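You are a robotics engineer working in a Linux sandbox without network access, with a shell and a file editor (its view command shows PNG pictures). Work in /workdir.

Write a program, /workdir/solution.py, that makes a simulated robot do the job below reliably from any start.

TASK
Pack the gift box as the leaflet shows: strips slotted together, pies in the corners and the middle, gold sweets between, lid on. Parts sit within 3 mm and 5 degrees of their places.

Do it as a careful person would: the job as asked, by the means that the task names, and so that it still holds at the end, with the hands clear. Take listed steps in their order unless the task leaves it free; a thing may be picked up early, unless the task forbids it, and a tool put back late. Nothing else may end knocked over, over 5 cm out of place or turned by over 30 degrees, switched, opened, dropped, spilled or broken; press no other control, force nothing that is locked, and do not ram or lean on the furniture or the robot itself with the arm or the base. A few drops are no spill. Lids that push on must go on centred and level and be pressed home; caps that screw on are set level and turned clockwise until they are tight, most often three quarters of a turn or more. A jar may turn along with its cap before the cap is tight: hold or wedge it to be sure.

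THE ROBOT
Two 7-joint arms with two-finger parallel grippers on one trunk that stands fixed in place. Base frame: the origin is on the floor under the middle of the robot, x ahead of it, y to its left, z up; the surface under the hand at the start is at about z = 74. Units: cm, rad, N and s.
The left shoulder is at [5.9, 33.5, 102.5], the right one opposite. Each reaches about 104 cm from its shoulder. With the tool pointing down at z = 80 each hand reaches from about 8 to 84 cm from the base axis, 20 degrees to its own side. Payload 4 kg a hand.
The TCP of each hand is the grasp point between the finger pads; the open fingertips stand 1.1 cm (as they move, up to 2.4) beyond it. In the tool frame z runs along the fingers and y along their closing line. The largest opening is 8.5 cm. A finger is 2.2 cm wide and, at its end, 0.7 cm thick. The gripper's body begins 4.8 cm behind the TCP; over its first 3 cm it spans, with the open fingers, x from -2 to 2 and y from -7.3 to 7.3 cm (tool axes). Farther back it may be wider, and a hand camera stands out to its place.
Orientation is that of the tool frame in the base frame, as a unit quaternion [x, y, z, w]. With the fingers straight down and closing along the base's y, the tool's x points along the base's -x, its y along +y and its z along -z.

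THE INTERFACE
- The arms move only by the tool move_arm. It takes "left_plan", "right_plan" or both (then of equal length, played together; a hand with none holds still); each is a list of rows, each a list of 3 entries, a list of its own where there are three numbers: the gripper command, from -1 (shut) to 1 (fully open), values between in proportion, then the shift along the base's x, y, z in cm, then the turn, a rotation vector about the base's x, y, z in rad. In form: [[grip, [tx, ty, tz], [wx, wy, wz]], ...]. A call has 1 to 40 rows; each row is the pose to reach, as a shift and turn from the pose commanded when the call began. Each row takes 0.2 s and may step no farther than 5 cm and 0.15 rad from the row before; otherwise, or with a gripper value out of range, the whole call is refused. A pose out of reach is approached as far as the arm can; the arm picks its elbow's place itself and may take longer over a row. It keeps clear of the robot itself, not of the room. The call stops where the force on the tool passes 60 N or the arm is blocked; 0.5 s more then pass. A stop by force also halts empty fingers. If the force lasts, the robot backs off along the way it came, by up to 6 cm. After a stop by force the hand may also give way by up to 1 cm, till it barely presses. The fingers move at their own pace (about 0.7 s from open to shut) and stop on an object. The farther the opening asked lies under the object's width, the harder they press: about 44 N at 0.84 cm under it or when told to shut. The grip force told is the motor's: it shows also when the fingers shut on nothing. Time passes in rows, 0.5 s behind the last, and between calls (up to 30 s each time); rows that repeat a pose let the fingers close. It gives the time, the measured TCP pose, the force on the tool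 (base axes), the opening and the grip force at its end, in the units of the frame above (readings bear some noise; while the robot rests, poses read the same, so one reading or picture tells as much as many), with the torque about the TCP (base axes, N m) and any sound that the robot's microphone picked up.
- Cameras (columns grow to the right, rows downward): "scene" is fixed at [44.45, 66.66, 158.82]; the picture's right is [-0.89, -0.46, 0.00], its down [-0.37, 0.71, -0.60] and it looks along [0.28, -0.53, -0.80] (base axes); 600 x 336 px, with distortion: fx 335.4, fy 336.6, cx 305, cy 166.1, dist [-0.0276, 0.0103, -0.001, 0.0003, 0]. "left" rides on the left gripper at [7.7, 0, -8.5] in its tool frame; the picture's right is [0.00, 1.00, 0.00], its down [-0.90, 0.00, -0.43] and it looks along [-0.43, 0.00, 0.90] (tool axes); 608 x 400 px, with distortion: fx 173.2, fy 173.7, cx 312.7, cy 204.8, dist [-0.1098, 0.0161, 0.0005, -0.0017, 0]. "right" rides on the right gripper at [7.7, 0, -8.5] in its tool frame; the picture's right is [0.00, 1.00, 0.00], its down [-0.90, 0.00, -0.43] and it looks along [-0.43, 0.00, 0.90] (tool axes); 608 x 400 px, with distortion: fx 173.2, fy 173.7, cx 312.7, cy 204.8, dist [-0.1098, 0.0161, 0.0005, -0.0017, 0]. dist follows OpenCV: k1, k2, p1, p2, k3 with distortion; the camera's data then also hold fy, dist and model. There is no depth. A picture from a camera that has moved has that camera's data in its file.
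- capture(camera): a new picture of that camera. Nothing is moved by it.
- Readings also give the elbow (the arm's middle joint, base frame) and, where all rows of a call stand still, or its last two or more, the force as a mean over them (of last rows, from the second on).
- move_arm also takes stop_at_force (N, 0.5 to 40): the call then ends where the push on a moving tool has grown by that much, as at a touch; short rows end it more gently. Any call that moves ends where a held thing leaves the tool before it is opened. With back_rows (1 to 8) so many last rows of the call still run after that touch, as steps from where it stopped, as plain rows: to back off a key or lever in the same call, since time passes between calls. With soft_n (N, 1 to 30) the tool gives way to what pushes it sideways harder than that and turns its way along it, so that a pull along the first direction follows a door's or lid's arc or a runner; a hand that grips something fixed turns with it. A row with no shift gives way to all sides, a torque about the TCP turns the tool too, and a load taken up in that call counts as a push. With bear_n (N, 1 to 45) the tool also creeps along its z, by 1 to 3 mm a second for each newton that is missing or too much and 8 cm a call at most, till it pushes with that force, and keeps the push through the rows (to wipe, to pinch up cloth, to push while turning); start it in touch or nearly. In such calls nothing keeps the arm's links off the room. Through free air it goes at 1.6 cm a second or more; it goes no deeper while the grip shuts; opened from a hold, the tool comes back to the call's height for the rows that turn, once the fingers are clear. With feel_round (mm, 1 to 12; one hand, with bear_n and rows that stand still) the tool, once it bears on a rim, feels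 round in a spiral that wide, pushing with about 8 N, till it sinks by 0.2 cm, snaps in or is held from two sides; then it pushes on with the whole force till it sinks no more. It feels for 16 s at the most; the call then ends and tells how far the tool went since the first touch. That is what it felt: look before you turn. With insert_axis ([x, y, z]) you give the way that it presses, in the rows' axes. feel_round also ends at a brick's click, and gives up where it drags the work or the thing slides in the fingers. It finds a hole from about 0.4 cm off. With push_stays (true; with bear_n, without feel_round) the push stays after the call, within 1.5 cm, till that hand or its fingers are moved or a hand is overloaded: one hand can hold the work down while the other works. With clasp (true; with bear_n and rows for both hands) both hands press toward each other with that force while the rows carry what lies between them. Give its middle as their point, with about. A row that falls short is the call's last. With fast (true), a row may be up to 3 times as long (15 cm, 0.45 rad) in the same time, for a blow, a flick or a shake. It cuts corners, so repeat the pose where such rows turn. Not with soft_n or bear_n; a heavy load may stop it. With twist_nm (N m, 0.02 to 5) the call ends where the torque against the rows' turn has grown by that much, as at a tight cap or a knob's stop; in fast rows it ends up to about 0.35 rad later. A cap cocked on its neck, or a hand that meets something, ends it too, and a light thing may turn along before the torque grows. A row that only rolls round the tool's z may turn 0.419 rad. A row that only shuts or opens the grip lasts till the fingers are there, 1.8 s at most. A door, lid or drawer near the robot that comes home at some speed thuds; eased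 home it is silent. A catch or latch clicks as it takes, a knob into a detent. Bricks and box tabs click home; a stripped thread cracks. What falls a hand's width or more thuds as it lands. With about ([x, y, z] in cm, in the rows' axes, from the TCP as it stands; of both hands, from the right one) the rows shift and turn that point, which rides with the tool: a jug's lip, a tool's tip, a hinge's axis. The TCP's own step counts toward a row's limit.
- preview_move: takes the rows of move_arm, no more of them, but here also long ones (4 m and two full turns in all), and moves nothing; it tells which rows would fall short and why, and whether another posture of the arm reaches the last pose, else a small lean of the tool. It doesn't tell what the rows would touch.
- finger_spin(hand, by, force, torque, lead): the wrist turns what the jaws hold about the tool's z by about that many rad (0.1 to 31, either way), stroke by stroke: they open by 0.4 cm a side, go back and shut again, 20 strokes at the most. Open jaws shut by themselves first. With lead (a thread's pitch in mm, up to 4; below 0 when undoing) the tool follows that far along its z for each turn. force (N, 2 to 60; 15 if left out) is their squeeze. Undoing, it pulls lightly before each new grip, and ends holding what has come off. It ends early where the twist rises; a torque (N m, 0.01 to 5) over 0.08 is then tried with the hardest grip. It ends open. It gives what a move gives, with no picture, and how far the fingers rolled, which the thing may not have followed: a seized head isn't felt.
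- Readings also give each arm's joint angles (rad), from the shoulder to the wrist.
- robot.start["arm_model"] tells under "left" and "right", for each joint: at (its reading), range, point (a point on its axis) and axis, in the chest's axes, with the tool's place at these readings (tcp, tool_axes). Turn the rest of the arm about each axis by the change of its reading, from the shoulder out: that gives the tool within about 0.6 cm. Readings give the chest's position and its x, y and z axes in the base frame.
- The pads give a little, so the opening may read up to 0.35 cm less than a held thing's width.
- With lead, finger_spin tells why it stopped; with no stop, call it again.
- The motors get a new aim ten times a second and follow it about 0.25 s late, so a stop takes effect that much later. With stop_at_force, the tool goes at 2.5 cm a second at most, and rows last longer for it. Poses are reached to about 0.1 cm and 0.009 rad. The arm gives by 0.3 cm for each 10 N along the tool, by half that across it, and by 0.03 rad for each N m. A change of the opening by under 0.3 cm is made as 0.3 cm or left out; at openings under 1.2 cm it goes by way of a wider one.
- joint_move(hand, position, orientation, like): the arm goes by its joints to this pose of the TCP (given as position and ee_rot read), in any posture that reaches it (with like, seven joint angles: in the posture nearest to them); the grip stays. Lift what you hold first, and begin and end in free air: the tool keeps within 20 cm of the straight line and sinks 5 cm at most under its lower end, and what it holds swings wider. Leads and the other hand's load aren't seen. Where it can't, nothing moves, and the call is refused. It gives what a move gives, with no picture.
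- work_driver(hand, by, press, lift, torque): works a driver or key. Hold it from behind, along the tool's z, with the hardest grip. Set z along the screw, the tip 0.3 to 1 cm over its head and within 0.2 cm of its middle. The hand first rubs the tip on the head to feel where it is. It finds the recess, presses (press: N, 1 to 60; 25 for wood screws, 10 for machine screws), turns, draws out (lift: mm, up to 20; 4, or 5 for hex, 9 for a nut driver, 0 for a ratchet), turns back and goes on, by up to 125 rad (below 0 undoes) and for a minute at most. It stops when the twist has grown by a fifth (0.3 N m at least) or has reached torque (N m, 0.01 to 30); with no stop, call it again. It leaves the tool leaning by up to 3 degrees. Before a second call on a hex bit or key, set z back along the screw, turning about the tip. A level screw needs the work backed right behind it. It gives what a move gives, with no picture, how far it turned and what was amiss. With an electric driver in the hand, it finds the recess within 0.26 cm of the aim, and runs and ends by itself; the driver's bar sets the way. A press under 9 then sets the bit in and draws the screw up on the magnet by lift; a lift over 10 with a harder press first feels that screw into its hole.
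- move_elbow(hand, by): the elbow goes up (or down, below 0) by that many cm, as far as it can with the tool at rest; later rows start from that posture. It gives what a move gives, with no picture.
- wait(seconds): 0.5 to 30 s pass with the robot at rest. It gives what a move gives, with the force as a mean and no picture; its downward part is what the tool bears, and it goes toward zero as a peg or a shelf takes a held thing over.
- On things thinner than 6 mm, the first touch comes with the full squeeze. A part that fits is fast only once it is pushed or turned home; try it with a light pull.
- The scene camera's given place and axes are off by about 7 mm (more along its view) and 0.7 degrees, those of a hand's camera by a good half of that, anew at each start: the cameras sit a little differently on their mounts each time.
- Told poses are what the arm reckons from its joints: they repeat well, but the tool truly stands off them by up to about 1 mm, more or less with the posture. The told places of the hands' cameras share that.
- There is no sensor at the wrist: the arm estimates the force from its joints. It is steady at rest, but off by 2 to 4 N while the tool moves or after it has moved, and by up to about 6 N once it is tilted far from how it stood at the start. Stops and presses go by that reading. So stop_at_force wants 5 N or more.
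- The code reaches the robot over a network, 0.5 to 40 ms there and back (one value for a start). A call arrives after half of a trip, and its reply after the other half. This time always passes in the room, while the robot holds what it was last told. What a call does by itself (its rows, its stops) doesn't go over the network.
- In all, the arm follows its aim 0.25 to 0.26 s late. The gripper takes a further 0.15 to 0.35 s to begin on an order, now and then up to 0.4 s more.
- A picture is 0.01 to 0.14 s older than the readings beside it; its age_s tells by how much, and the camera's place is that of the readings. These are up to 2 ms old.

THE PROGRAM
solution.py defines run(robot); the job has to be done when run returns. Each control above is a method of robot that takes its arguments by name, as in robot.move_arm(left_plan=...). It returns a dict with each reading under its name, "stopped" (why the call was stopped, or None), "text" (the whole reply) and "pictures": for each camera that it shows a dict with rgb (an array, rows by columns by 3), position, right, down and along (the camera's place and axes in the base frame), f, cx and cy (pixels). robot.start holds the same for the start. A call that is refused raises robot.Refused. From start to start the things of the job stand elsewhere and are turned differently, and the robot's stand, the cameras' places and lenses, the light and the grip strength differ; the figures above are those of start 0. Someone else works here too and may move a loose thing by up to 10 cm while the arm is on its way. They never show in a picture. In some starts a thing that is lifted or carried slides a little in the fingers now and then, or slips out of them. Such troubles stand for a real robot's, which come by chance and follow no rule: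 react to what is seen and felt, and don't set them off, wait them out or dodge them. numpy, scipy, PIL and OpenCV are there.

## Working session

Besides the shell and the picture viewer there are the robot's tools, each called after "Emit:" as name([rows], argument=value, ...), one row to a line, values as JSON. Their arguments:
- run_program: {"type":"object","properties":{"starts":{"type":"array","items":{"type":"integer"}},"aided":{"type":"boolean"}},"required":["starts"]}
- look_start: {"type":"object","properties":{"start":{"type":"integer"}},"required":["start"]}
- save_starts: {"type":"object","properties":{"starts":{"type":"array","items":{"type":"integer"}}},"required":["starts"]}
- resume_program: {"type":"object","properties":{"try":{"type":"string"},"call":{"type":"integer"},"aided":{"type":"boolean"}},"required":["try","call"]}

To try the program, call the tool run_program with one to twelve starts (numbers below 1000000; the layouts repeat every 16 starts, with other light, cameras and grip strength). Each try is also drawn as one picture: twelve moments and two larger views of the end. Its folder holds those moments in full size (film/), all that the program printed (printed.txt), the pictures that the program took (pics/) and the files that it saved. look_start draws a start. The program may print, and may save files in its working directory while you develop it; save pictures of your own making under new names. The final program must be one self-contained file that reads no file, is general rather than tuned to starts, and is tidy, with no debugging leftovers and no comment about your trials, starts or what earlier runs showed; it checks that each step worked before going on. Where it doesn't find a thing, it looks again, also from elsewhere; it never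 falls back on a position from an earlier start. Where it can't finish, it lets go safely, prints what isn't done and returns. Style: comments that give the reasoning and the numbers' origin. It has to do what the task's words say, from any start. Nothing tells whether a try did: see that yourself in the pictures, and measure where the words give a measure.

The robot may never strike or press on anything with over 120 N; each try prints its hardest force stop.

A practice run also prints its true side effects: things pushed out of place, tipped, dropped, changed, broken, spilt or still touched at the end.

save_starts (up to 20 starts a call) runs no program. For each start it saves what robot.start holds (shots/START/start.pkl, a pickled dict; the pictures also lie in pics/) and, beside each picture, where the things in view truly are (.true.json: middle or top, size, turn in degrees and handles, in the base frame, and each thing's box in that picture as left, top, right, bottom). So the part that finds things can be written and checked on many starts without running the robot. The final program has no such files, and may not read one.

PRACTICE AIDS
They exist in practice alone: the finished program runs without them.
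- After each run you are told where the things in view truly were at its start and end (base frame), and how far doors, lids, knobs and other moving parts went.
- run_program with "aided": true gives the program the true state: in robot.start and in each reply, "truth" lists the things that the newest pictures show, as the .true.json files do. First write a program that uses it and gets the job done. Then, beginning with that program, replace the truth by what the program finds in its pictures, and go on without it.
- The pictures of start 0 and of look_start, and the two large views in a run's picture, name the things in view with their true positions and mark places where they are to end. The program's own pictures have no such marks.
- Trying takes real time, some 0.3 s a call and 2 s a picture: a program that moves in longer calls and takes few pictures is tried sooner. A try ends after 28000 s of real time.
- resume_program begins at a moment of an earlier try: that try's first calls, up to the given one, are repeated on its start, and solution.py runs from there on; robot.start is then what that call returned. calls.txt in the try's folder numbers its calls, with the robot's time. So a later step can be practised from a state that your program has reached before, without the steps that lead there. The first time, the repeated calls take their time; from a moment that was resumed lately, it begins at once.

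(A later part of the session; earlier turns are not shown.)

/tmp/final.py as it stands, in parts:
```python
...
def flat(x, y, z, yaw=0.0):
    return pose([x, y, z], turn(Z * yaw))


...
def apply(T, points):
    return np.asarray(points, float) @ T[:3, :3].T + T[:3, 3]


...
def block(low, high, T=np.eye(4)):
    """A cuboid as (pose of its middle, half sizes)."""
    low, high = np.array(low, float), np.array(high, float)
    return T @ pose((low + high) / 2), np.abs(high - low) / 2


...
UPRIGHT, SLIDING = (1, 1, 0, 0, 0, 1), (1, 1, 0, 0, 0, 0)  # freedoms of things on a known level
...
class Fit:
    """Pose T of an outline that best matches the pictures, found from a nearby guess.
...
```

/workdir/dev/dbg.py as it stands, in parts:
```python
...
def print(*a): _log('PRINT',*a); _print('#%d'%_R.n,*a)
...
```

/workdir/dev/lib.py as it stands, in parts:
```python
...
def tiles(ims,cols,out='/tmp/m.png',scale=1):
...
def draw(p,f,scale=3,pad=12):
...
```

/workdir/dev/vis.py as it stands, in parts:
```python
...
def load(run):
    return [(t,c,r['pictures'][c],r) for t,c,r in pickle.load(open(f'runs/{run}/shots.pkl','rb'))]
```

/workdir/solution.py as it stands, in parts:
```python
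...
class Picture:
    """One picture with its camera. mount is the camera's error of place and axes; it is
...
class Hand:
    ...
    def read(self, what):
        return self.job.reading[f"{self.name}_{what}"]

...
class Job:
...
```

```bash
cd /workdir && cat src/p6_parts.py; cat dev/mk.sh dev/dbg.py dev/L.sh; ls dev; ls
```

```text
    # -- Strips

    def best_turn(self, hand, place, held, turns):
        """Of a symmetric thing's equal turns at place, the one that suits the arm best."""
        options = [place @ flat(0, 0, 0, k * 2 * np.pi / turns) for k in range(turns)]
        return min(options, key=lambda T: hand.awkwardness(T @ inverse(held)))

    def choose_strip(self, slots_up):
        """Look down on the rack and take the nearest strip whose slots point that way."""
        hand, near = self.left, self.rack[:3, 3]
        hand.asked = 8.5
        view = self.best_turn(hand, self.rack, inverse(tool_pose([1.5, 0, 11], 0)), 2) @ tool_pose([1.5, 0, 11], 0)
        hand.travel(hand.drawn_in(view), self.table + CARRY)

        def find(picture, half):
            fits = [(notch_depth(picture, f.T), f.T) for f in self.loose_strips(picture, near, half - 5)]
            wanted = [T for depth, T in fits if (depth > 0.22) == slots_up]
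            if wanted:
                self.strips = [T for _, T in fits]
            return wanted

        wanted = self.seek("a strip with its slots " + ("up" if slots_up else "down"), hand, near, find, self.look(hand))
        return min(wanted, key=lambda T: gap(T, pose(hand.shoulder)))

    def pick_strip(self, slots_up):
        """Returns the strip's pose in the hand."""
        hand = self.left
        strip = self.choose_strip(slots_up)
        for roll in np.array([0, 2, -2, 4, -4, 6, -6]) * DEG:  # a strip at the end of the reach may lean a little
            grip = tool_pose([0, 0, 2.3], 0, 0, roll)  # the tips reach down 1.2 cm, clear of the rack
            strip = self.best_turn(hand, strip, inverse(grip), 2)
            if hand.stretch(raised(strip @ grip, 2.5)) < REACH[1] + 1:
                break
        hand.asked = 2.2
        hand.travel(raised(strip @ grip, 2.5), self.table + 6.5)
        picture = self.look(hand)
        fit = Fit(strip_outline, strip, [picture], reach=0.6)
        if not trusted([fit], 50):
            raise Trouble("the strip is no longer where it was")
        hand.settle(raised(fit.T @ grip, 2))
        if hand.lower((fit.T @ grip)[2, 3], step=0.4) > 0.3:
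            raise Trouble("the fingers met something over the strip")
        hand.grip(0)
        if not 0.12 < hand.opening < 0.5:
            raise Trouble("the fingers missed the strip")
        hand.holding = True
        held = inverse(hand.tool) @ fit.T
        hand.move(raised(hand.aim, 1.5), 1)
        # The pads square the strip up and centre it between them.
        return pose([held[0, 3], 0, held[2, 3]], DOWN)

    def place_strip(self, held, groove):
        hand = self.left
        groove = inverse(self.box) @ self.best_turn(hand, self.box @ groove, held, 2)
        over = BOX_RIM - BOX_FLOOR + 0.6  # the strip's foot this far over its seat clears the rim
        hand.travel(raised(self.box @ groove @ inverse(held), over), self.table + CARRY, 3)
        for _ in range(5):
            picture = self.look(hand)
            fit = Fit(strip_outline, hand.tool @ held, [picture], (1, 0.2, 0, 0, 0, 0.2), 0.8)
            if not trusted([fit], 25):
                raise Trouble("the strip is not in the fingers as it was")
            held = inverse(hand.tool) @ fit.T
            if not self.see_box(hand, picture, [(fit.T, STRIP / 2 + 0.15)]):
                hand.travel(raised(self.box @ groove @ inverse(held), over), self.table + CARRY, 3)
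                continue
            seat = self.box @ groove @ inverse(held)
            off = hand.miss(raised(seat, over))
            hand.settle(raised(seat, over))
            if off[0] > 0.3:
                continue
            if hand.lower(seat[2, 3] - 0.1) < 0.35:
                break
            hand.move(raised(seat, over), 1)
        else:
            raise Trouble("the strip does not go into its grooves")
        hand.grip(1.6)
        hand.holding = False
        hand.move(raised(hand.aim, 6), 2)
        self.seated.append(groove)

    def pack_strips(self):
        self.park(self.right)
        z = BOX_FLOOR + STRIP[2] / 2 - BOX_RIM
        for groove in (flat(GROOVE, 0, z, np.pi / 2), flat(-GROOVE, 0, z, np.pi / 2),
                       flat(0, -GROOVE, z), flat(0, GROOVE, z)):
            self.attempt("a strip", lambda: self.place_strip(self.pick_strip(len(self.seated) < 2), groove))

    # -- Pies and sweets

    def tip_floor(self, tool, opening):
        """How low over the box's floor the fingertips may go with the hand over that place. A finger
        is 2.2 by 0.7 cm for its last 0.45 cm; above that a link, 1.5 cm wide, makes it 1.35 thick."""
        T, low = inverse(self.box) @ tool, 0.0
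        for depth, half, thick in ((0, 1.1, 0.7), (0.55, 0.75, 1.35)):
            u, v = np.meshgrid(np.linspace(-half, half, 12), opening / 2 + np.linspace(0, thick, 8))
            points = np.c_[u.ravel(), v.ravel(), 0 * u.ravel() + tip_length(opening) - depth]
            xy = np.abs(apply(T, np.vstack([points, points * [1, -1, 1]]))[:, :2])
            if (xy > BOX_HALF - BOX_WALL - 0.1).any():
                low = max(low, BOX_RIM - BOX_FLOOR + 0.1 - depth)
            if (np.abs(xy - GROOVE) < STRIP[1] / 2 + 0.1).any():
                low = max(low, STRIP[2] + 0.1 - depth)
        return low + 1.1 * abs(tool[2, 0])

    def pick_treat(self, kind, offset):
        """Take the nearest treat of that kind, offset along the tool's x; returns its pose in the hand."""
        hand = self.right
        tips, squeeze, _ = TREAT_GRIP[kind]
        near = min((T for k, T in self.treats if k == kind), key=lambda T: gap(T, pose(hand.shoulder)), default=self.slate)

        def find(picture, half):
            found = self.loose_treats(picture, near[:3, 3], half - 5)
            if any(k == kind for k, _ in found):
                self.treats = found
                return [T for k, T in found if k == kind]

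        treat = min(self.seek("a " + kind, hand, near[:3, 3], find), key=lambda T: gap(T, near))
        others = [T[:3, 3] for _, T in self.treats if T is not treat]

        def cost(T):
            fingers = apply(T, [[x, y, 0] for x in (-0.7, 0.7) for y in (-3.1, 3.1)])
            room = min((np.linalg.norm((fingers - p)[:, :2], axis=1).min() for p in others), default=9)
            return hand.awkwardness(raised(T, 3.5), 25 * DEG) + 3 * max(0, 3.0 - room) + 2 * abs(T[2, 0])

        options = []
        for twist, pitch in itertools.product(np.arange(0, 200, 10) * DEG, np.arange(0, 28, 3) * DEG):
            T = hand.twisted(treat[:3, 3] + tips * Z, twist, pitch)
            options.append(T @ pose([-offset, 0, -tip_length(squeeze)]))
        grip = min(options, key=cost)
        treat = flat(*treat[:3, 3], hand.split(grip)[0])
        grip = inverse(treat) @ grip
        hand.asked = 4.9
        hand.travel(raised(treat @ grip, 3), self.table + 8)
        fit = Fit(TREAT_OUTLINE[kind], treat, [self.look(hand)], SLIDING, 0.7)
        if not trusted([fit], 20):
            raise Trouble(f"the {kind} is no longer where it was")
        hand.settle(raised(fit.T @ grip, 2.2))
        if hand.lower((fit.T @ grip)[2, 3], force=5, step=0.4) > 0.3:
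            raise Trouble(f"the fingers met something beside the {kind}")
        hand.grip(squeeze)
        hand.holding = True
        held = inverse(hand.tool) @ fit.T
        held[1, 3] = 0
        self.treats = [(k, T) for k, T in self.treats if gap(T, treat) > 2]
        return held

    def place_treat(self, cell, place, held):
        hand, outline = self.right, TREAT_OUTLINE[cell.kind]
        release = TREAT_GRIP[cell.kind][2]
        over = BOX_RIM - BOX_FLOOR + 0.5
        hand.travel(raised(self.box @ place @ inverse(held), over), self.table + CARRY, 3)
        for _ in range(4):
            picture = self.look(hand)
            fit = Fit(outline, hand.tool @ held, [picture], (1, 0.1, 0, 0, 0, 0), 0.7)
            if hand.read("grasp_force") < 1:
                raise Trouble(f"the {cell.kind} is not in the fingers")
            if self.see_box(hand, picture, [block([-2, -2, 0], [2, 2, 2.7], fit.T)]):
                break
            hand.travel(raised(self.box @ place @ inverse(held), over), self.table + CARRY, 3)
        else:
            raise Trouble("the box does not stay in one place")
        seat = self.box @ place @ inverse(held)
        tips = apply(seat, Z * tip_length(release))[2] - self.table - BOX_FLOOR
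        goal = raised(seat, max(0.05, self.tip_floor(seat, release) - tips))
        hand.settle(raised(seat, over))
        if hand.lower(goal[2, 3] + 0.5, force=5, step=0.4) > 0.2:
            raise Trouble(f"the {cell.kind} met something over its cell")
        hand.move(goal)
        hand.grip(release)
        hand.holding = False
        hand.move(raised(hand.aim, 4), 1.5)
        cell.filled = True
        self.check_treat(cell)

    def check_treat(self, cell):
        """How far the treat stands from the middle of its cell, seen from straight above."""
        hand = self.right
        point = apply(self.box, cell.middle)
        view = tool_pose([*point[:2], self.table + 9], hand.split(hand.tool)[0]) @ pose(-5 * X)
        hand.asked = 8.5
        hand.move(hand.drawn_in(view))
        picture = self.look(hand)
        self.see_box(hand, picture)
        fit = Fit(TREAT_OUTLINE[cell.kind], self.box @ pose(cell.middle), [picture], SLIDING, 0.9, self.box_blocks())
        return fit

    def fill(self, cell):
        hand = self.right
        # In a corner the hand stands 0.5 cm nearer the box's middle than the pie, to clear the walls.
        inward = pose(-0.5 * X * cell.corner) @ tool_pose(4 * Z, 0)
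        base = flat(*cell.middle, cell.yaw)
        turns = 2 if cell.middle[:2].any() else 4
        k = min(range(turns), key=lambda k: hand.awkwardness(self.box @ base @ inward @ flat(0, 0, 0, k * 2 * np.pi / turns)))
        offset = -0.5 * cell.corner * (1, -1)[k % 2]
        self.place_treat(cell, base @ flat(0, 0, 0, -k * 2 * np.pi / turns), self.pick_treat(cell.kind, offset))

    def pack_treats(self):
        self.park(self.left)
        for cell in self.cells:
            self.attempt("a " + cell.kind, lambda: self.fill(cell))

    # -- Lid

    def knob_grip(self):
        """The most upright grip on the knob that is in reach, the camera on top where it leans."""
        hand = self.left
        for pitch in np.arange(0, 76, 2.5) * DEG:
            # The lowest corner of a fingertip stays 0.45 cm over the lid.
            height = 0.45 + tip_length(2 * KNOB_RADIUS) * np.cos(pitch) + 1.1 * np.sin(pitch)
            back = (height - KNOB_HEIGHT / 2) * np.tan(pitch) * 0.5
            point = self.lid[:3, 3] + height * Z - min(back, 0.8) * along(hand.azimuth(self.lid[:3, 3]))
            grip = hand.twisted(point, np.pi, -pitch)
            if hand.stretch(raised(grip, 5)) < REACH[1] + pitch:
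                break
        return grip

    def pick_lid(self):
        hand = self.left
        picture = None
        for _ in range(4):
            near = self.lid[:3, 3]
            hand.asked = 6.5
            grip = inverse(self.lid) @ self.knob_grip()
            hand.travel(hand.drawn_in(raised(self.lid @ grip, 4.5)), self.table + CARRY + 2)
            picture = self.look(hand)
            fit = Fit(lid_outline, self.lid, [picture], reach=1.0)
            if trusted([fit], 80):
                self.lid = fit.T
                break
            fit = self.seek("the lid", hand, near, lambda p, half: trusted(find_lid(p, near, half, near[2]), 90), picture)
            self.lid = at_height(fit.T, near[2])
        else:
            raise Trouble("the lid does not stay in one place")
        hand.settle(raised(self.lid @ grip, 2.5))
        if hand.lower((self.lid @ grip)[2, 3], step=0.4) > 0.3:
            raise Trouble("the fingers met something over the knob")
        hand.grip(0)
        if abs(hand.opening - 2 * KNOB_RADIUS) > 0.4:
            raise Trouble("the fingers missed the knob")
        hand.holding = True
        return inverse(hand.tool) @ self.lid

    def place_lid(self, held):
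        hand = self.left
        seat = inverse(self.box) @ self.best_turn(hand, raised(self.box, LID_PLATE), held, 4)
        hand.move(hand.drawn_in(raised(hand.aim, 5.5), 73), 2)
        # Straight back first: the leaflet stands beside the lid's way to the box.
        goal = raised(self.box @ seat @ inverse(held), 2.5)
        hand.move(pose([min(hand.tool[0, 3], goal[0, 3] + 8), hand.tool[1, 3], hand.tool[2, 3]], hand.tool[:3, :3]), 3)
        hand.move(goal, 3)
        for _ in range(2):
            fit = Fit(lid_outline, hand.tool @ held, [self.look(hand)], (1, 1, 1, 1, 1, 1), 1.0)
            if not trusted([fit], 60):
                raise Trouble("the lid is not in the fingers as it was")
            held = inverse(hand.tool) @ fit.T
            goal = self.box @ seat @ inverse(held)
            hand.settle(raised(goal, 1.2))
        left = hand.lower(goal[2, 3] - 0.5, force=10, step=0.2) - 0.5
        print("lid over seat", left)
        hand.grip(5.5)
        hand.holding = False
        hand.move(raised(hand.aim, 5), 2)

    def close_box(self):
        self.park(self.right)
        self.see_box(self.left, self.look_at(self.left, self.box[:3, 3], 11, 120 * DEG))
        self.attempt("the lid", lambda: self.place_lid(self.pick_lid()))

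    # -- The whole

    def let_go(self):
        """Put down whatever is held on what lies under it, and lift both hands clear."""
        for hand in self.hands:
            if hand.holding:
                hand.lower(self.table + 2.5, force=5)
                hand.holding = False
            if hand.tool[2, 3] < self.table + CARRY:
                hand.grip(min(hand.opening + 0.8, 8.5))
                hand.move(hand.drawn_in(at_height(hand.aim, self.table + CARRY + 1), 73), 2)

    def attempt(self, what, step, tries=4):
        for _ in range(tries):
            try:
                return step()
            except Trouble as trouble:
                print(f"{what}: {trouble}")
                self.let_go()
        raise Trouble(f"gave up on {what}")

    def do(self):
        self.survey()
        self.fetch_box()
        self.touch_floor()
        for hand in (self.right, self.left):
            self.calibrate(hand)
        self.pack_strips()
        self.fetch_box()
        self.pack_treats()
        self.close_box()
        for hand in self.hands:
            self.park(hand)


def run(robot):
    job = Job(robot)
    try:
        job.do()
    except (Trouble, robot.Refused) as trouble:
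        print("not done:", trouble)
        job.let_go()
#!/bin/bash
cd /workdir; cat src/p*.py > /tmp/final.py; cat /tmp/final.py dev/dbg.py $@ > solution.py; python3 -m py_compile solution.py && python3 -m pyflakes /tmp/final.py 2>/dev/null


# ---------------- development logging (not part of the final program) ----------------
import pickle as _pk, traceback as _tb, time as _tm
_LOG=[]; _REC=[]
def _f(v): return np.array2string(np.asarray(v,float),precision=2,suppress_small=True,separator=',',max_line_width=400).replace(' ','')
def _log(*a): _LOG.append(' '.join(str(x) for x in a))
class _Rob:
    def __init__(s,r): s.r=r; s.start=r.start; s.Refused=r.Refused; s.truth={}; s.n=0; s.rec('start',{},r.start)
    def rec(s,name,kw,out):
        o={k:v for k,v in out.items() if k!='pictures'}
        o['pictures']={c:dict(p,rgb=cv2.imencode('.png',np.asarray(p['rgb']))[1]) for c,p in out.get('pictures',{}).items()}
        _REC.append((name,kw,o)); s.last_truth=out.get('truth') or []
    def __getattr__(s,name):
        def call(**kw):
            out=getattr(s.r,name)(**kw); s.n+=1; s.rec(name,kw,out)
            if name=='move_arm':
                h='left' if 'left_plan' in kw else 'right'; rows=kw[h+'_plan']
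                _log('   #%d t%.0f'%(s.n,out['time']),h[0],len(rows),_f(rows[-1][1]),'->',_f(out[h+'_position']),'w%.2f/%.2f'%((rows[-1][0]+1)*4.25,out[h+'_grip_width']),'g%.1f'%out[h+'_grasp_force'],'F',_f(out[h+'_wrist_force']),'j7 %.2f'%out[h+'_joint angles'][6],'e',np.round(out[h+'_elbow']).astype(int).tolist(),out['stopped'] or '',*[f'{k}={out[k]}' for k in out if 'sound' in k or 'heard' in k])
            elif name=='capture': _log('   #%d'%s.n,'capture',kw['camera'])
            else: _log('   #%d'%s.n,name)
            return out
        return call
_fit0=Fit.__init__
def _fit(self,outline,guess,pictures,*a,**k):
    _fit0(self,outline,guess,pictures,*a,**k)
    import sys
    who=sys._getframe(1).f_code.co_name
    if who.startswith('find_') or who.startswith('<') or who=='loose_treats' or not hasattr(self,'step'): return
    nm={box_outline:'wooden',lid_outline:'lid',strip_outline:'card',TREAT_OUTLINE['pie']:'pie',TREAT_OUTLINE['sweet']:'sweet'}.get(outline,'?')
    ts=[t for t in _R.last_truth if nm in t['name']]; e=''
    if ts:
        t=min(ts,key=lambda t:np.linalg.norm(np.array(t['centre'][:2])-self.T[:2,3]))
        e='TRUE-est %s tilt %s'%(_f(np.array(t['centre'])-self.T[:3,3]-[0,0,{'wooden':-2.1,'lid':.5,'card':0,'pie':1.35,'sweet':1.3}[nm]]),t.get('tilt'))
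    _log('  FIT',who,nm,'n%d s%.2f'%(self.count,self.share),_f(self.T[:3,3]),'step',_f(self.step*[1,1,1,57,57,57,1]),e,('mount '+_f(k['mount']*[1,1,1,57,57,57])) if 'mount' in k else '')
Fit.__init__=_fit
def _wrap(name):
    f=getattr(Job,name)
    def g(self,*a,**k):
        _log('>>',name,'#%d'%_R.n); return f(self,*a,**k)
    setattr(Job,name,g)
for _n in [n for n in vars(Job) if n.split('_')[0] in('pick','place','check','calibrate','fetch','touch','survey','seek','let','mend','rescue','relay','centre')]: _wrap(_n)
_run=run; _print=print
def print(*a): _log('PRINT',*a); _print('#%d'%_R.n,*a)
def run(robot):
    global _R
    _R=_Rob(robot); t0=_tm.time()
    try: _run(_R)
    except Exception: _log(_tb.format_exc()); _print(_tb.format_exc()[-900:])
    _print('calls',_R.n,'real %.0f'%(_tm.time()-t0))
    if type(robot).__name__!='Replay':
        open('log.txt','w').write('\n'.join(_LOG)+'\n'); _pk.dump(_REC,open('rec.pkl','wb'))
#!/bin/bash
# usage: L.sh run from to [grep]
cat /workdir/runs/$1/log.txt | sed 's/ e \[[^]]*\]//; s/the force on the tool changed.*/FORCE/; s/(right hand)//; s/(left hand)//; s/; the commanded.*//; s/ j7 [-0-9.]*//' | cut -c1-${W:-150} | awk -v a=$2 -v b=$3 '{ if (match($0,/^ +#[0-9]+/)) n=substr($1,2)+0; if (n>=a && n<=b) print }' | grep -v '>> seek' | grep -E "${4:-.}"
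L.sh
base.py
cal1.py
dbg.py
e1.py
e2.py
e3.py
e4.py
e5.py
e6.py
e7.py
e8.py
e9.py
lib.py
meas1.py
meas2.py
meas3.py
mk.sh
mont.py
ortho.py
vis.py
__pycache__
dev
pics
runs
shots
solution.py
src
start0
```

View /workdir/start0/pics/000_scene.png

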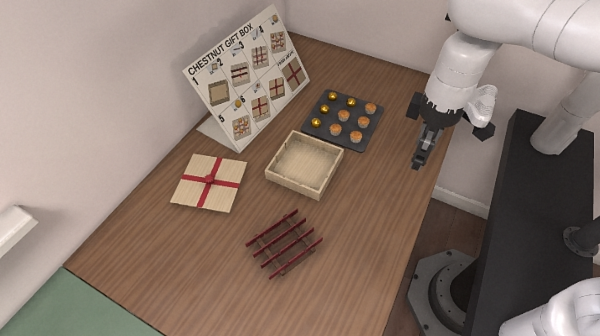

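```bash
cd /workdir && ls runs; ls runs/015_start5 runs/015_start5/film; cat dev/lib.py dev/e9.py dev/mont.py; nproc; free -g
```

```text
002_start0
003_start1
004_start1
005_start1
006_start1
007_start1
008_start1
009_start1
010_start14
010_start7
011_start1
011_start10
011_start11
011_start12
011_start13
011_start2
011_start3
011_start4
011_start5
011_start6
011_start8
011_start9
012_start3
013_start3
014_start3
015_start3
015_start5
016_start3
017_start3
018_start3
019_start3
020_start3
021_start3
runs/015_start5:
calls.txt
film
film.png
log.txt
pics
printed.txt
rec.pkl
solution.py

runs/015_start5/film:
00_0s.png
01_25s.png
02_42s.png
03_66s.png
04_90s.png
05_114s.png
06_137s.png
07_173s.png
08_217s.png
09_269s.png
10_323s.png
11_380s.png
import sys,pickle,glob,json,time
sys.path.insert(0,'/workdir/dev')
def build(parts):
    return ''.join(open(f).read() for p in parts for f in sorted(glob.glob(f'/workdir/src/{p}*.py')))
exec(compile(build(['p0','p1','p2','p3']),'/tmp/_lib.py','exec')); open('/tmp/_lib.py','w').write(build(['p0','p1','p2','p3']))
RUNS={i:'011_start%d'%i for i in (1,2,3,4,5,6,8,9,10,11,12,13)}; RUNS[7]='010_start7'
def camT(n,c):
    _s=pickle.load(open(f'/workdir/shots/{n}/start.pkl','rb'))
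    return inverse(pose(_s[c+'_position'],Rotation.from_quat(_s[c+'_ee_rot']).as_matrix()))@Picture(_s['pictures'][c],np.zeros(6),[]).told
def start_truth(i):
    T={}
    for f in glob.glob(f'/workdir/shots/{i}/**/*.true.json',recursive=True):
        J=json.load(open(f)); J=J.get('things',J) if isinstance(J,dict) else J
        for t in J: T[(t['name'],tuple(np.round(t['centre'][:2],0)))]=t
    return list(T.values())
def old(run,widths={},mounts=None):
    mounts=mounts or {c:np.zeros(6) for c in('left','right','scene')}; out=[]
    for k,(t,c,r) in enumerate(pickle.load(open(f'/workdir/runs/{run}/shots.pkl','rb'))):
        p=Picture(r['pictures'][c],mounts[c],[]); p.tag=t; p.cam=c; p.truth=r.get('truth',[])
        if c!='scene':
            p.tool=p.told@inverse(camT(int(run.split('start')[1]),c)); p.w=widths.get(k,5.0 if (run[:3] in('010','011') and k in(13,14,15)) else 8.5); p.blocks=hand_blocks(p.tool,p.w,True)
        out.append(p)
    return out
def tiles(ims,cols,out='/tmp/m.png',scale=1):
    h=max(i.shape[0] for i in ims); w=max(i.shape[1] for i in ims)
    M=np.zeros(((len(ims)+cols-1)//cols*h,cols*w,3),np.uint8)
    for k,im in enumerate(ims):
        im=np.clip(im,0,255).astype(np.uint8)
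        if im.ndim==2: im=np.dstack([im]*3)
        M[k//cols*h:k//cols*h+im.shape[0],k%cols*w:k%cols*w+im.shape[1]]=im
    if scale!=1: M=cv2.resize(M,None,fx=scale,fy=scale,interpolation=cv2.INTER_AREA if scale<1 else cv2.INTER_CUBIC)
    cv2.imwrite(out,M[...,::-1])
def calib(S,cam,ks):
    P=[S[k] for k in ks]; f=find_box(P[-1],[66,8],25,74)[0]
    P=[p for p in P if Fit(box_outline,f.T,[p],[1,1,1,0,0,1],1.2).share>.75]
    T=f.T.copy(); T[2,3]=78.2
    for r in (1.2,.5): f=Fit(box_outline,T,P,[1,1,0,0,0,1],r,mount=P[0].mount); T=f.T
    return f,len(P)
def draw(p,f,scale=3,pad=12):
    for (q,local,uv,n,real,ids) in f.seen:
        if q is p: break
    else: return np.zeros((10,10,3))
    m=p.project(apply(f.T,local)); lo=np.maximum(m.min(0).astype(int)-pad,0); hi=m.max(0).astype(int)+pad
    im=cv2.resize(np.ascontiguousarray(p.rgb[lo[1]:hi[1],lo[0]:hi[0]]),None,fx=scale,fy=scale,interpolation=cv2.INTER_CUBIC).clip(0,255).astype(np.uint8)
    for a,b,r in zip(m,uv,real):
        cv2.circle(im,tuple(((a-lo+.5)*scale).astype(int).tolist()),1,(0,255,0) if r and np.linalg.norm(a-b)<3 else (0,0,255),-1)
    return im[::-1,::-1]

def _exp(robot):
    job=Job(robot); h=job.right; raw=robot.r
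    T=[t for t in robot.start['truth'] if 'pie' in t['name']]
    pies=[np.array(t['centre']) for t in T]
    sgn=[1]; keep=[]
    def call(a,moving=False):
        t=job.reading['time']; kw={}
        if moving: sgn[0]*=-1; kw=dict(left_plan=[[1,[0,0,sgn[0]*1.0],[0,0,0]]])
        job.reading=robot.move_arm(right_plan=[[2*a/8.5-1,[0,0,0],[0,0,0]]],**kw); h.asked=a
        return '%.1fs:%.2f/%.1f%s'%(job.reading['time']-t,h.opening,h.read('grasp_force'),'!' if job.reading['stopped'] else '')
    for k in range(5):
        p=pies[k]; h.asked=4.9
        G=h.twisted(np.array([p[0],p[1],74.8+1.1+tip_length(3.4)]),25*DEG)
        h.travel(raised(G,2.2),G[2,3]+2.2); job.look(h)
        t=min([t for t in _R.last_truth if 'pie' in t['name']],key=lambda t:np.linalg.norm(np.array(t['centre'][:2])-p[:2]))
        G[:2,3]=t['centre'][:2]; h.move(raised(G,2.2)); h.move(G,0.8)
        for i in range(5):
            call(4.2); t0=job.reading['time']; o=call(3.5,True)
            S=[raw.capture(camera='right')['pictures']['right']['rgb'][260:340,220:410].copy() for j in range(12)]
            job.reading=robot.wait(seconds=.5)
            keep.append((k,o,S,job.reading['time']-t0,h.opening,h.read('grasp_force')))
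        call(4.9)
    _pk.dump(keep,open('keep.pkl','wb'))
_run=_exp
import sys, cv2, numpy as np
# usage: mont.py out cols scale rot files...
out,cols,scale,rot=sys.argv[1],int(sys.argv[2]),float(sys.argv[3]),int(sys.argv[4])
ims=[]
for f in sys.argv[5:]:
    im=cv2.imread(f)
    if rot: im=im[::-1,::-1].copy()
    im=cv2.resize(im,None,fx=scale,fy=scale,interpolation=cv2.INTER_CUBIC if scale>=1 else cv2.INTER_AREA)
    cv2.putText(im,f.split('/')[-1][:-4],(4,16),0,0.5,(0,255,255),1)
    ims.append(im)
h=max(i.shape[0] for i in ims); w=max(i.shape[1] for i in ims)
rows=(len(ims)+cols-1)//cols
M=np.zeros((rows*h,cols*w,3),np.uint8)
for k,im in enumerate(ims):
    M[(k//cols)*h:(k//cols)*h+im.shape[0],(k%cols)*w:(k%cols)*w+im.shape[1]]=im
cv2.imwrite(out,M)
2
               total        used        free      shared  buff/cache   available
Mem:               3           0           3           0           0           3
Swap:              0           0           0
```

```bash
cd /workdir && cat > dev/rp.py <<'EOF'
# offline: replay a run with its own solution.py, collect pictures with the job's state
import sys,pickle,os,copy
exec(open('/workdir/dev/lib.py').read())
class Replay:
    class Refused(Exception): pass
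    def __init__(s,run):
        s.rec=pickle.load(open(f'/workdir/runs/{run}/rec.pkl','rb')); s.i=0; s.start=s.dec(s.rec[0][2])
    def dec(s,o):
        o=dict(o); o['pictures']={c:dict(p,rgb=cv2.imdecode(p['rgb'],1)) for c,p in o['pictures'].items()}; return o
    def __getattr__(s,name):
        def call(**kw):
            s.i+=1
            if s.i>=len(s.rec): raise SystemExit
            n,k,o=s.rec[s.i]; assert n==name,(s.i,n,name); return s.dec(o)
        return call
def shots(run):
    """dict call -> Picture with .st (job state)"""
    f=f'/workdir/runs/{run}/looks.pkl'
    rec=pickle.load(open(f'/workdir/runs/{run}/rec.pkl','rb'))
    if not os.path.exists(f):
        ns={'__name__':'x'}; exec(open(f'/workdir/runs/{run}/solution.py').read(),ns); L={}; R=Replay(run); l0=ns['Job'].look
        def look(self,hand=None):
            p=l0(self,hand)
            L[R.i]=copy.deepcopy(dict(cam=p.camera,mount=p.mount,blocks=p.blocks,box=self.box,lid=self.lid,seated=self.seated,table=self.table,tool=hand and hand.tool,opening=hand and hand.opening,yellow=getattr(self,'yellow',None)))
            return p
        ns['Job'].look=look; ns['_print']=lambda *a:None
        try: ns['run'](R)
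        except SystemExit: pass
        pickle.dump(L,open(f,'wb'))
    L=pickle.load(open(f,'rb')); out={}
    for i,st in L.items():
        d=rec[i][2]['pictures'][st['cam']]; p=Picture(dict(d,rgb=cv2.imdecode(d['rgb'],1)),st['mount'],st['blocks']); p.st=st; p.camera=st['cam']; p.truth=rec[i][2].get('truth') or []; p.i=i; out[i]=p
    return out
EOF
python3 - <<'EOF'
import re
s=open('/workdir/dev/dbg.py').read()
s=s.replace("_run=run; _print=print","""_LOOKS={}; _look0=Job.look
def _look(self,hand=None):
    import copy
    p=_look0(self,hand)
    _LOOKS[_R.n]=copy.deepcopy(dict(cam=p.camera,mount=p.mount,blocks=p.blocks,box=self.box,lid=self.lid,seated=self.seated,table=self.table,tool=hand and hand.tool,opening=hand and hand.opening,yellow=getattr(self,'yellow',None)))
    return p
Job.look=_look
_run=run; _print=print""")
s=s.replace("_pk.dump(_REC,open('rec.pkl','wb'))","_pk.dump(_REC,open('rec.pkl','wb')); _pk.dump(_LOOKS,open('looks.pkl','wb'))")
open('/workdir/dev/dbg.py','w').write(s)
EOF
cat > /tmp/t.py <<'EOF'
exec(open('/workdir/dev/rp.py').read())
for r in ('014_start3','015_start3','015_start5'):
    S=shots(r); print(r,len(S))
EOF
time python3 /tmp/t.py; for r in 015_start3 015_start5; do grep -n "PRINT" runs/$r/log.txt | cut -c1-150; done; grep "FIT see_box" runs/015_start5/log.txt | cut -c1-140 | tail -32
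```

```text
014_start3 39
015_start3 65
015_start5 58
173:PRINT a pie: the right arm was stopped: stopped in row 4 (right hand): the held thing left the tool; the commanded pose is now the measured one
288:PRINT a pie: the box does not stay in one place
345:PRINT a pie: the box does not stay in one place
368:PRINT a pie: the pie is not in the fingers
386:PRINT a pie: the pie is no longer where it was
390:PRINT not done: gave up on a pie
330:PRINT a sweet: the right arm was stopped: stopped in row 3 (right hand): the held thing left the tool; the commanded pose is now the measured one
349:PRINT a sweet: the right arm was stopped: stopped in row 3 (right hand): the held thing left the tool; the commanded pose is now the measured one
368:PRINT a sweet: the right arm was stopped: stopped in row 3 (right hand): the held thing left the tool; the commanded pose is now the measured one
387:PRINT a sweet: the right arm was stopped: stopped in row 3 (right hand): the held thing left the tool; the commanded pose is now the measured one
392:PRINT not done: gave up on a sweet
  FIT see_box wooden n234 s0.92 [64.1,6.37,78.25] step [-0.26,-0.51,0.05,0.06,0.31,0.09,0.09] TRUE-est [0.6,-0.07,-0.05] tilt 0 
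  FIT see_box wooden n248 s0.98 [54.26,3.19,78.25] step [-0.46,0.08,0.05,-0.05,0.14,0.35,0.15] TRUE-est [0.54,-0.09,-0.05] tilt 0 
  FIT see_box wooden n208 s0.95 [54.71,2.49,78.55] step [0.58,-0.6,0.35,-0.3,-0.31,-0.23,0.12] TRUE-est [0.09,0.61,-0.35] tilt 0 
  FIT see_box wooden n184 s0.88 [54.68,3.12,78.24] step [-0.01,-0.,0.,0.,0.,0.01,0.05] TRUE-est [0.12,-0.02,-0.04] tilt 0 
  FIT see_box wooden n190 s0.90 [54.69,3.14,78.24] step [0.,0.02,0.,0.,0.,0.27,0.09] TRUE-est [0.11,-0.04,-0.04] tilt 0 
  FIT see_box wooden n200 s0.96 [54.69,3.13,78.24] step [0.,-0.,0.,0.,0.,0.14,0.04] TRUE-est [0.11,-0.03,-0.04] tilt 0 
  FIT see_box wooden n206 s0.97 [54.7,3.15,78.24] step [0.01,0.01,0.,0.,0.,0.03,0.09] TRUE-est [0.1,-0.05,-0.04] tilt 0 
  FIT see_box wooden n209 s0.97 [54.72,3.15,78.24] step [0.02,0.01,0.,0.,0.,0.09,0.08] TRUE-est [0.08,-0.05,-0.04] tilt 0 
  FIT see_box wooden n207 s0.96 [54.74,3.22,78.24] step [0.01,0.07,0.,0.,0.,0.12,0.14] TRUE-est [0.06,-0.02,-0.04] tilt 0 
  FIT see_box wooden n115 s0.94 [54.82,3.14,78.24] step [0.09,-0.06,0.,0.,0.,0.09,0.13]  
  FIT see_box wooden n251 s1.00 [54.84,3.19,78.24] step [0.02,0.05,0.,0.,0.,-0.04,0.11] TRUE-est [-0.04,0.01,-0.04] tilt 0 
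  FIT see_box wooden n181 s1.00 [54.88,3.18,78.24] step [0.04,0.01,0.,0.,0.,0.06,0.08] TRUE-est [-0.08,0.02,-0.04] tilt 0 
  FIT see_box wooden n156 s0.92 [54.88,3.13,78.24] step [0.01,-0.06,0.,0.,0.,-0.08,0.08] TRUE-est [-0.08,0.07,-0.04] tilt 0 
  FIT see_box wooden n109 s0.93 [54.9,3.16,78.24] step [0.02,0.03,0.,0.,0.,0.07,0.14] TRUE-est [-0.1,0.04,-0.04] tilt 0 
  FIT see_box wooden n249 s1.00 [54.88,3.19,78.24] step [-0.02,0.03,0.,0.,0.,-0.06,0.14] TRUE-est [-0.08,0.01,-0.04] tilt 0 
  FIT see_box wooden n180 s1.00 [54.83,3.21,78.24] step [-0.06,0.02,0.,0.,0.,0.04,0.05] TRUE-est [-0.03,-0.01,-0.04] tilt 0 
  FIT see_box wooden n148 s0.87 [54.79,3.17,78.24] step [-0.03,-0.05,0.,0.,0.,-0.06,0.05] TRUE-est [0.01,0.03,-0.04] tilt 0 
  FIT see_box wooden n237 s1.00 [54.89,3.17,78.24] step [0.11,0.01,0.,0.,0.,0.02,0.08] TRUE-est [-0.09,0.03,-0.04] tilt 0 
  FIT see_box wooden n258 s1.00 [54.88,3.19,78.24] step [-0.02,0.02,0.,0.,0.,0.03,0.09] TRUE-est [-0.08,0.01,-0.04] tilt 0 
real	0m53.575s
user	0m59.634s
sys	0m0.696s
```

```bash
cd /workdir && grep -E "FIT see_box|capture" runs/015_start3/log.txt | cut -c1-140 | tail -42 | head -24; cat > /tmp/t.py <<'EOF'
exec(open('/workdir/dev/rp.py').read())
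S=shots('015_start3')
ks=[k for k in S if k>150]
print(ks)
tiles([cv2.putText(S[k].rgb[::-1,::-1].copy().astype(np.uint8),str(k),(5,20),0,.7,(255,255,0),2) for k in ks[:12]],4,scale=.6)
EOF
python3 /tmp/t.py
```

```text
  FIT see_box wooden n230 s0.99 [56.6,2.28,78.11] step [-0.02,0.01,0.,0.,0.,-0.02,0.11] TRUE-est [0.,0.12,0.09] tilt 0 
   #146 capture right
   #149 capture right
   #156 capture right
  FIT see_box wooden n189 s1.00 [56.58,2.25,78.11] step [-0.02,-0.02,0.,0.,0.,0.06,-0.02] TRUE-est [0.02,0.15,0.09] tilt 0 
   #163 capture right
  FIT see_box wooden n180 s1.00 [56.56,2.27,78.11] step [-0.02,0.02,0.,0.,0.,0.03,-0.01] TRUE-est [0.04,0.13,0.09] tilt 0 
   #166 capture right
   #169 capture right
   #176 capture right
  FIT see_box wooden n86 s0.65 [56.18,2.74,78.11] step [-0.37,0.47,0.,0.,0.,-0.08,0.06] TRUE-est [0.42,-0.34,0.09] tilt 0 
   #179 capture right
   #182 capture right
  FIT see_box wooden n87 s0.66 [56.2,2.75,78.11] step [-0.39,0.44,0.,0.,0.,-0.09,0.07] TRUE-est [0.4,-0.35,0.09] tilt 0 
   #185 capture right
   #188 capture right
  FIT see_box wooden n88 s0.66 [56.2,2.75,78.11] step [-0.39,0.45,0.,0.,0.,0.01,0.04] TRUE-est [0.4,-0.35,0.09] tilt 0 
   #191 capture right
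   #194 capture right
  FIT see_box wooden n54 s0.42 [56.19,2.72,78.11] step [-0.43,0.43,0.,0.,0.,0.1,0.01] TRUE-est [0.41,-0.32,0.09] tilt 0 
   #197 capture right
   #205 capture right
   #208 capture right
   #215 capture right
[156, 163, 166, 169, 176, 179, 182, 185, 188, 191, 194, 197, 205, 208, 215, 218, 221, 224, 227, 230, 233, 236, 244, 247, 254, 260, 262, 264, 267]
```

View /tmp/m.png

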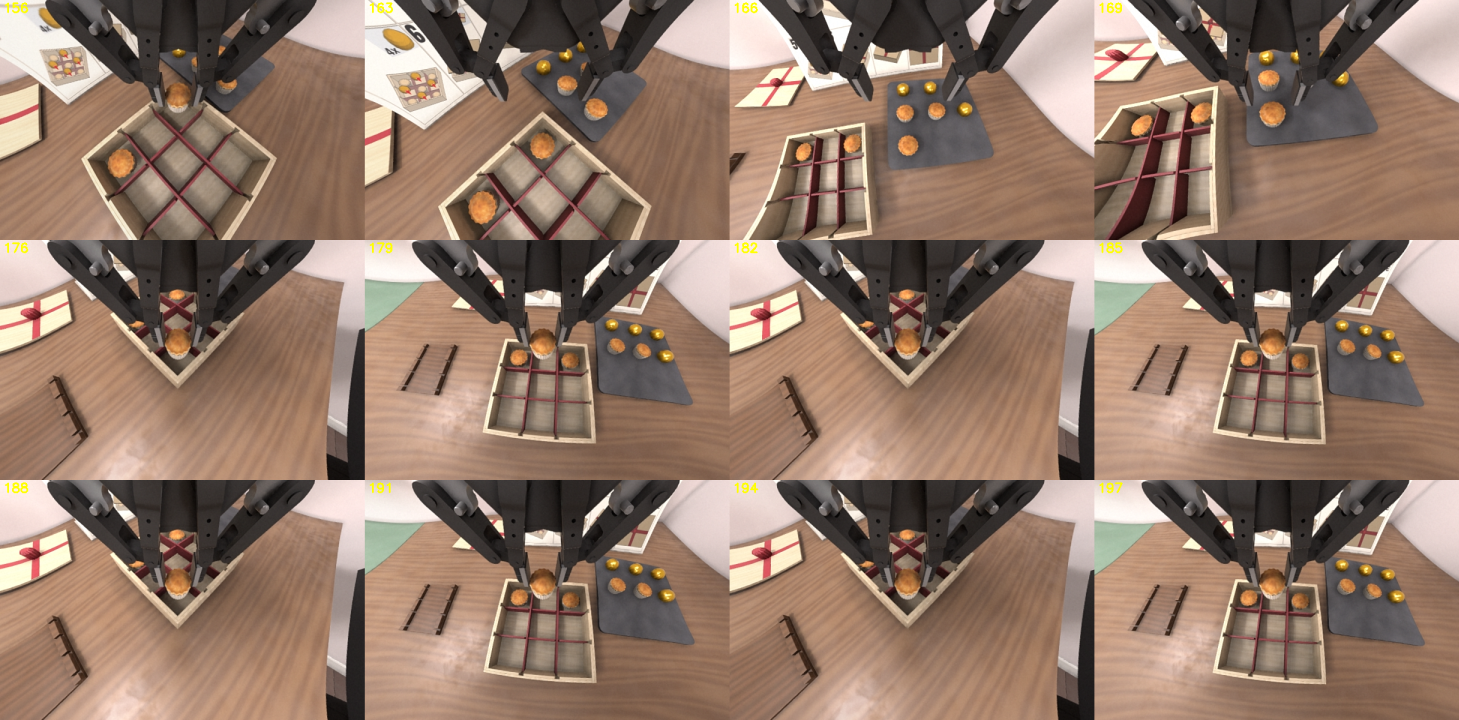

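```bash
cd /workdir && cat > /tmp/t.py <<'EOF'
exec(open('/workdir/dev/rp.py').read())
S=shots('015_start3')
p=S[176]; st=p.st; ims=[]
pie=flat(*apply(st['tool'],[0.5,0,2.3])[:2],apply(st['tool'],[0,0,2.3])[2]-1.25)
for reach in (.7,.35):
    f=Fit(box_outline,st['box'],[p],UPRIGHT,reach,[block([-2,-2,0],[2,2,2.7],pie)]); print(f.count,f.share,f.step.round(2),f.shares.round(2))
    ims.append(draw(p,f,3))
tiles(ims,2)
EOF
python3 /tmp/t.py
```

```text
86 0.6466165413533834 [-0.37  0.47  0.    0.    0.   -0.    0.06] [ nan  nan 0.83 0.32 0.83 0.36  nan  nan]
116 0.9666666666666667 [ 0.06  0.03  0.    0.    0.   -0.    0.12] [ nan  nan 0.95 1.   0.94 1.    nan  nan]
```

View /tmp/m.png

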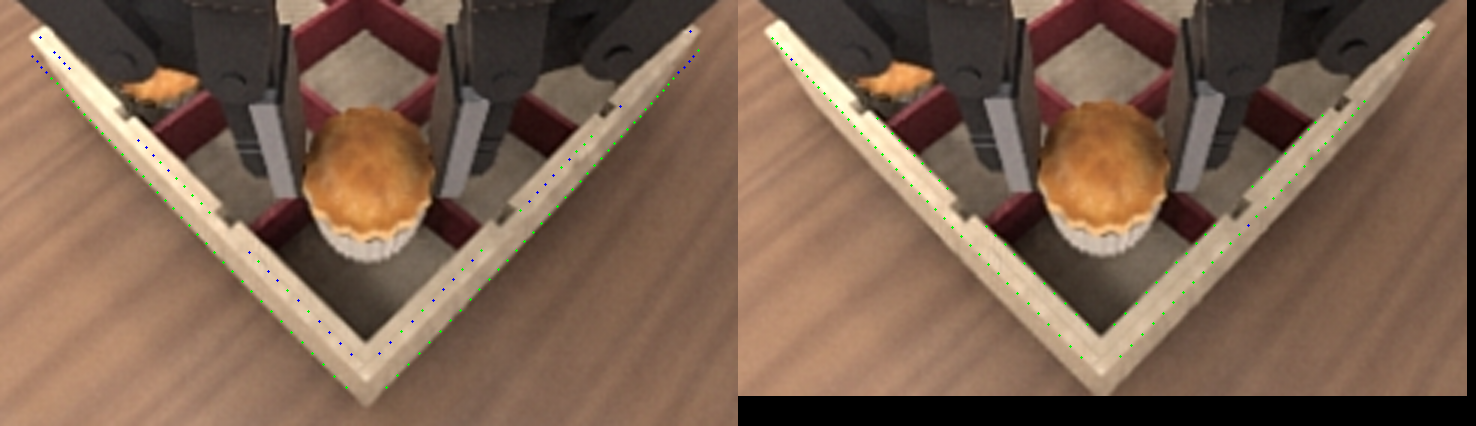

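```bash
cd /workdir && cat > /tmp/t.py <<'EOF'
import pickle,numpy as np
for r in ('015_start3','015_start5','020_start3'):
    rec=pickle.load(open(f'/workdir/runs/{r}/rec.pkl','rb'))
    f=[o['right_grasp_force'] for n,k,o in rec if 'right_grasp_force' in o and o['right_grip_width']>4.3]
    print(r,len(f),np.percentile(f,[0,50,90,99,100]))
    print([ (o['right_grasp_force'],o['right_grip_width']) for n,k,o in rec if 'right_grasp_force' in o and o['right_grip_width']<0.2][:8])
o=[o for n,k,o in rec if n=='move_arm'][3]; print(o.keys()); print(o['text'])
EOF
python3 /tmp/t.py; cat runs/015_start5/printed.txt | tail -5
```

```text
015_start3 128 [0.  0.  0.1 0.2 0.2]
[(20.8, 0.0), (20.6, 0.0), (20.3, 0.0), (20.3, 0.0)]
015_start5 144 [0.  0.1 0.1 0.2 0.2]
[(21.4, 0.0), (21.2, 0.0), (19.8, 0.0), (21.6, 0.0)]
020_start3 44 [0.  0.1 0.1 0.1 0.1]
[]
dict_keys(['stopped', 'text', 'time', 'left_position', 'left_ee_rot', 'left_wrist_force', 'left_mean force', 'left_wrist_torque', 'left_grip_width', 'left_grasp_force', 'left_joint angles', 'left_elbow', 'right_position', 'right_ee_rot', 'right_wrist_force', 'right_mean force', 'right_wrist_torque', 'right_grip_width', 'right_grasp_force', 'right_joint angles', 'right_elbow', "right joints allow a turn about the tool's z of", 'chest position', 'chest axes', 'truth', 'pictures'])
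time: 5.8
left_position: [43.77, 14.08, 108.88]
left_ee_rot: [-0.001, 1.0, 0.0, 0.0]
left_wrist_force: [-0.6, 0.0, 0.8]
left_mean force: [-0.66, -0.02, 0.67]
left_wrist_torque: [-0.01, -0.06, 0.01]
left_grip_width: 8.53
left_grasp_force: 0.0
left_joint angles: [0.07, 0.312, -0.555, 1.396, 0.164, 1.478, 2.522]
left_elbow: [18.6, 32.82, 142.59]
right_position: [59.86, -14.31, 78.26]
right_ee_rot: [0.051, 0.999, -0.002, -0.001]
right_wrist_force: [0.0, 0.2, 1.5]
right_mean force: [0.11, 0.25, 1.48]
right_wrist_torque: [0.07, 0.08, -0.05]
right_grip_width: 4.12
right_grasp_force: 0.1
right_joint angles: [-0.065, 1.059, -0.822, 1.342, 0.808, 1.087, 2.164]
right_elbow: [42.29, -36.09, 123.5]
right joints allow a turn about the tool's z of: [6.283, -1.047]
chest position: [0.01, 0.01, 102.49]
chest axes: [[1.0, 0.0, 0.0], [0.0, 1.0, 0.0], [0.0, 0.0, 1.0]]
#241 a sweet: the right arm was stopped: stopped in row 3 (right hand): the held thing left the tool; the commanded pose is now the measured one
#254 a sweet: the right arm was stopped: stopped in row 3 (right hand): the held thing left the tool; the commanded pose is now the measured one
#267 a sweet: the right arm was stopped: stopped in row 3 (right hand): the held thing left the tool; the commanded pose is now the measured one
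#270 not done: gave up on a sweet
calls 270 real 727
```

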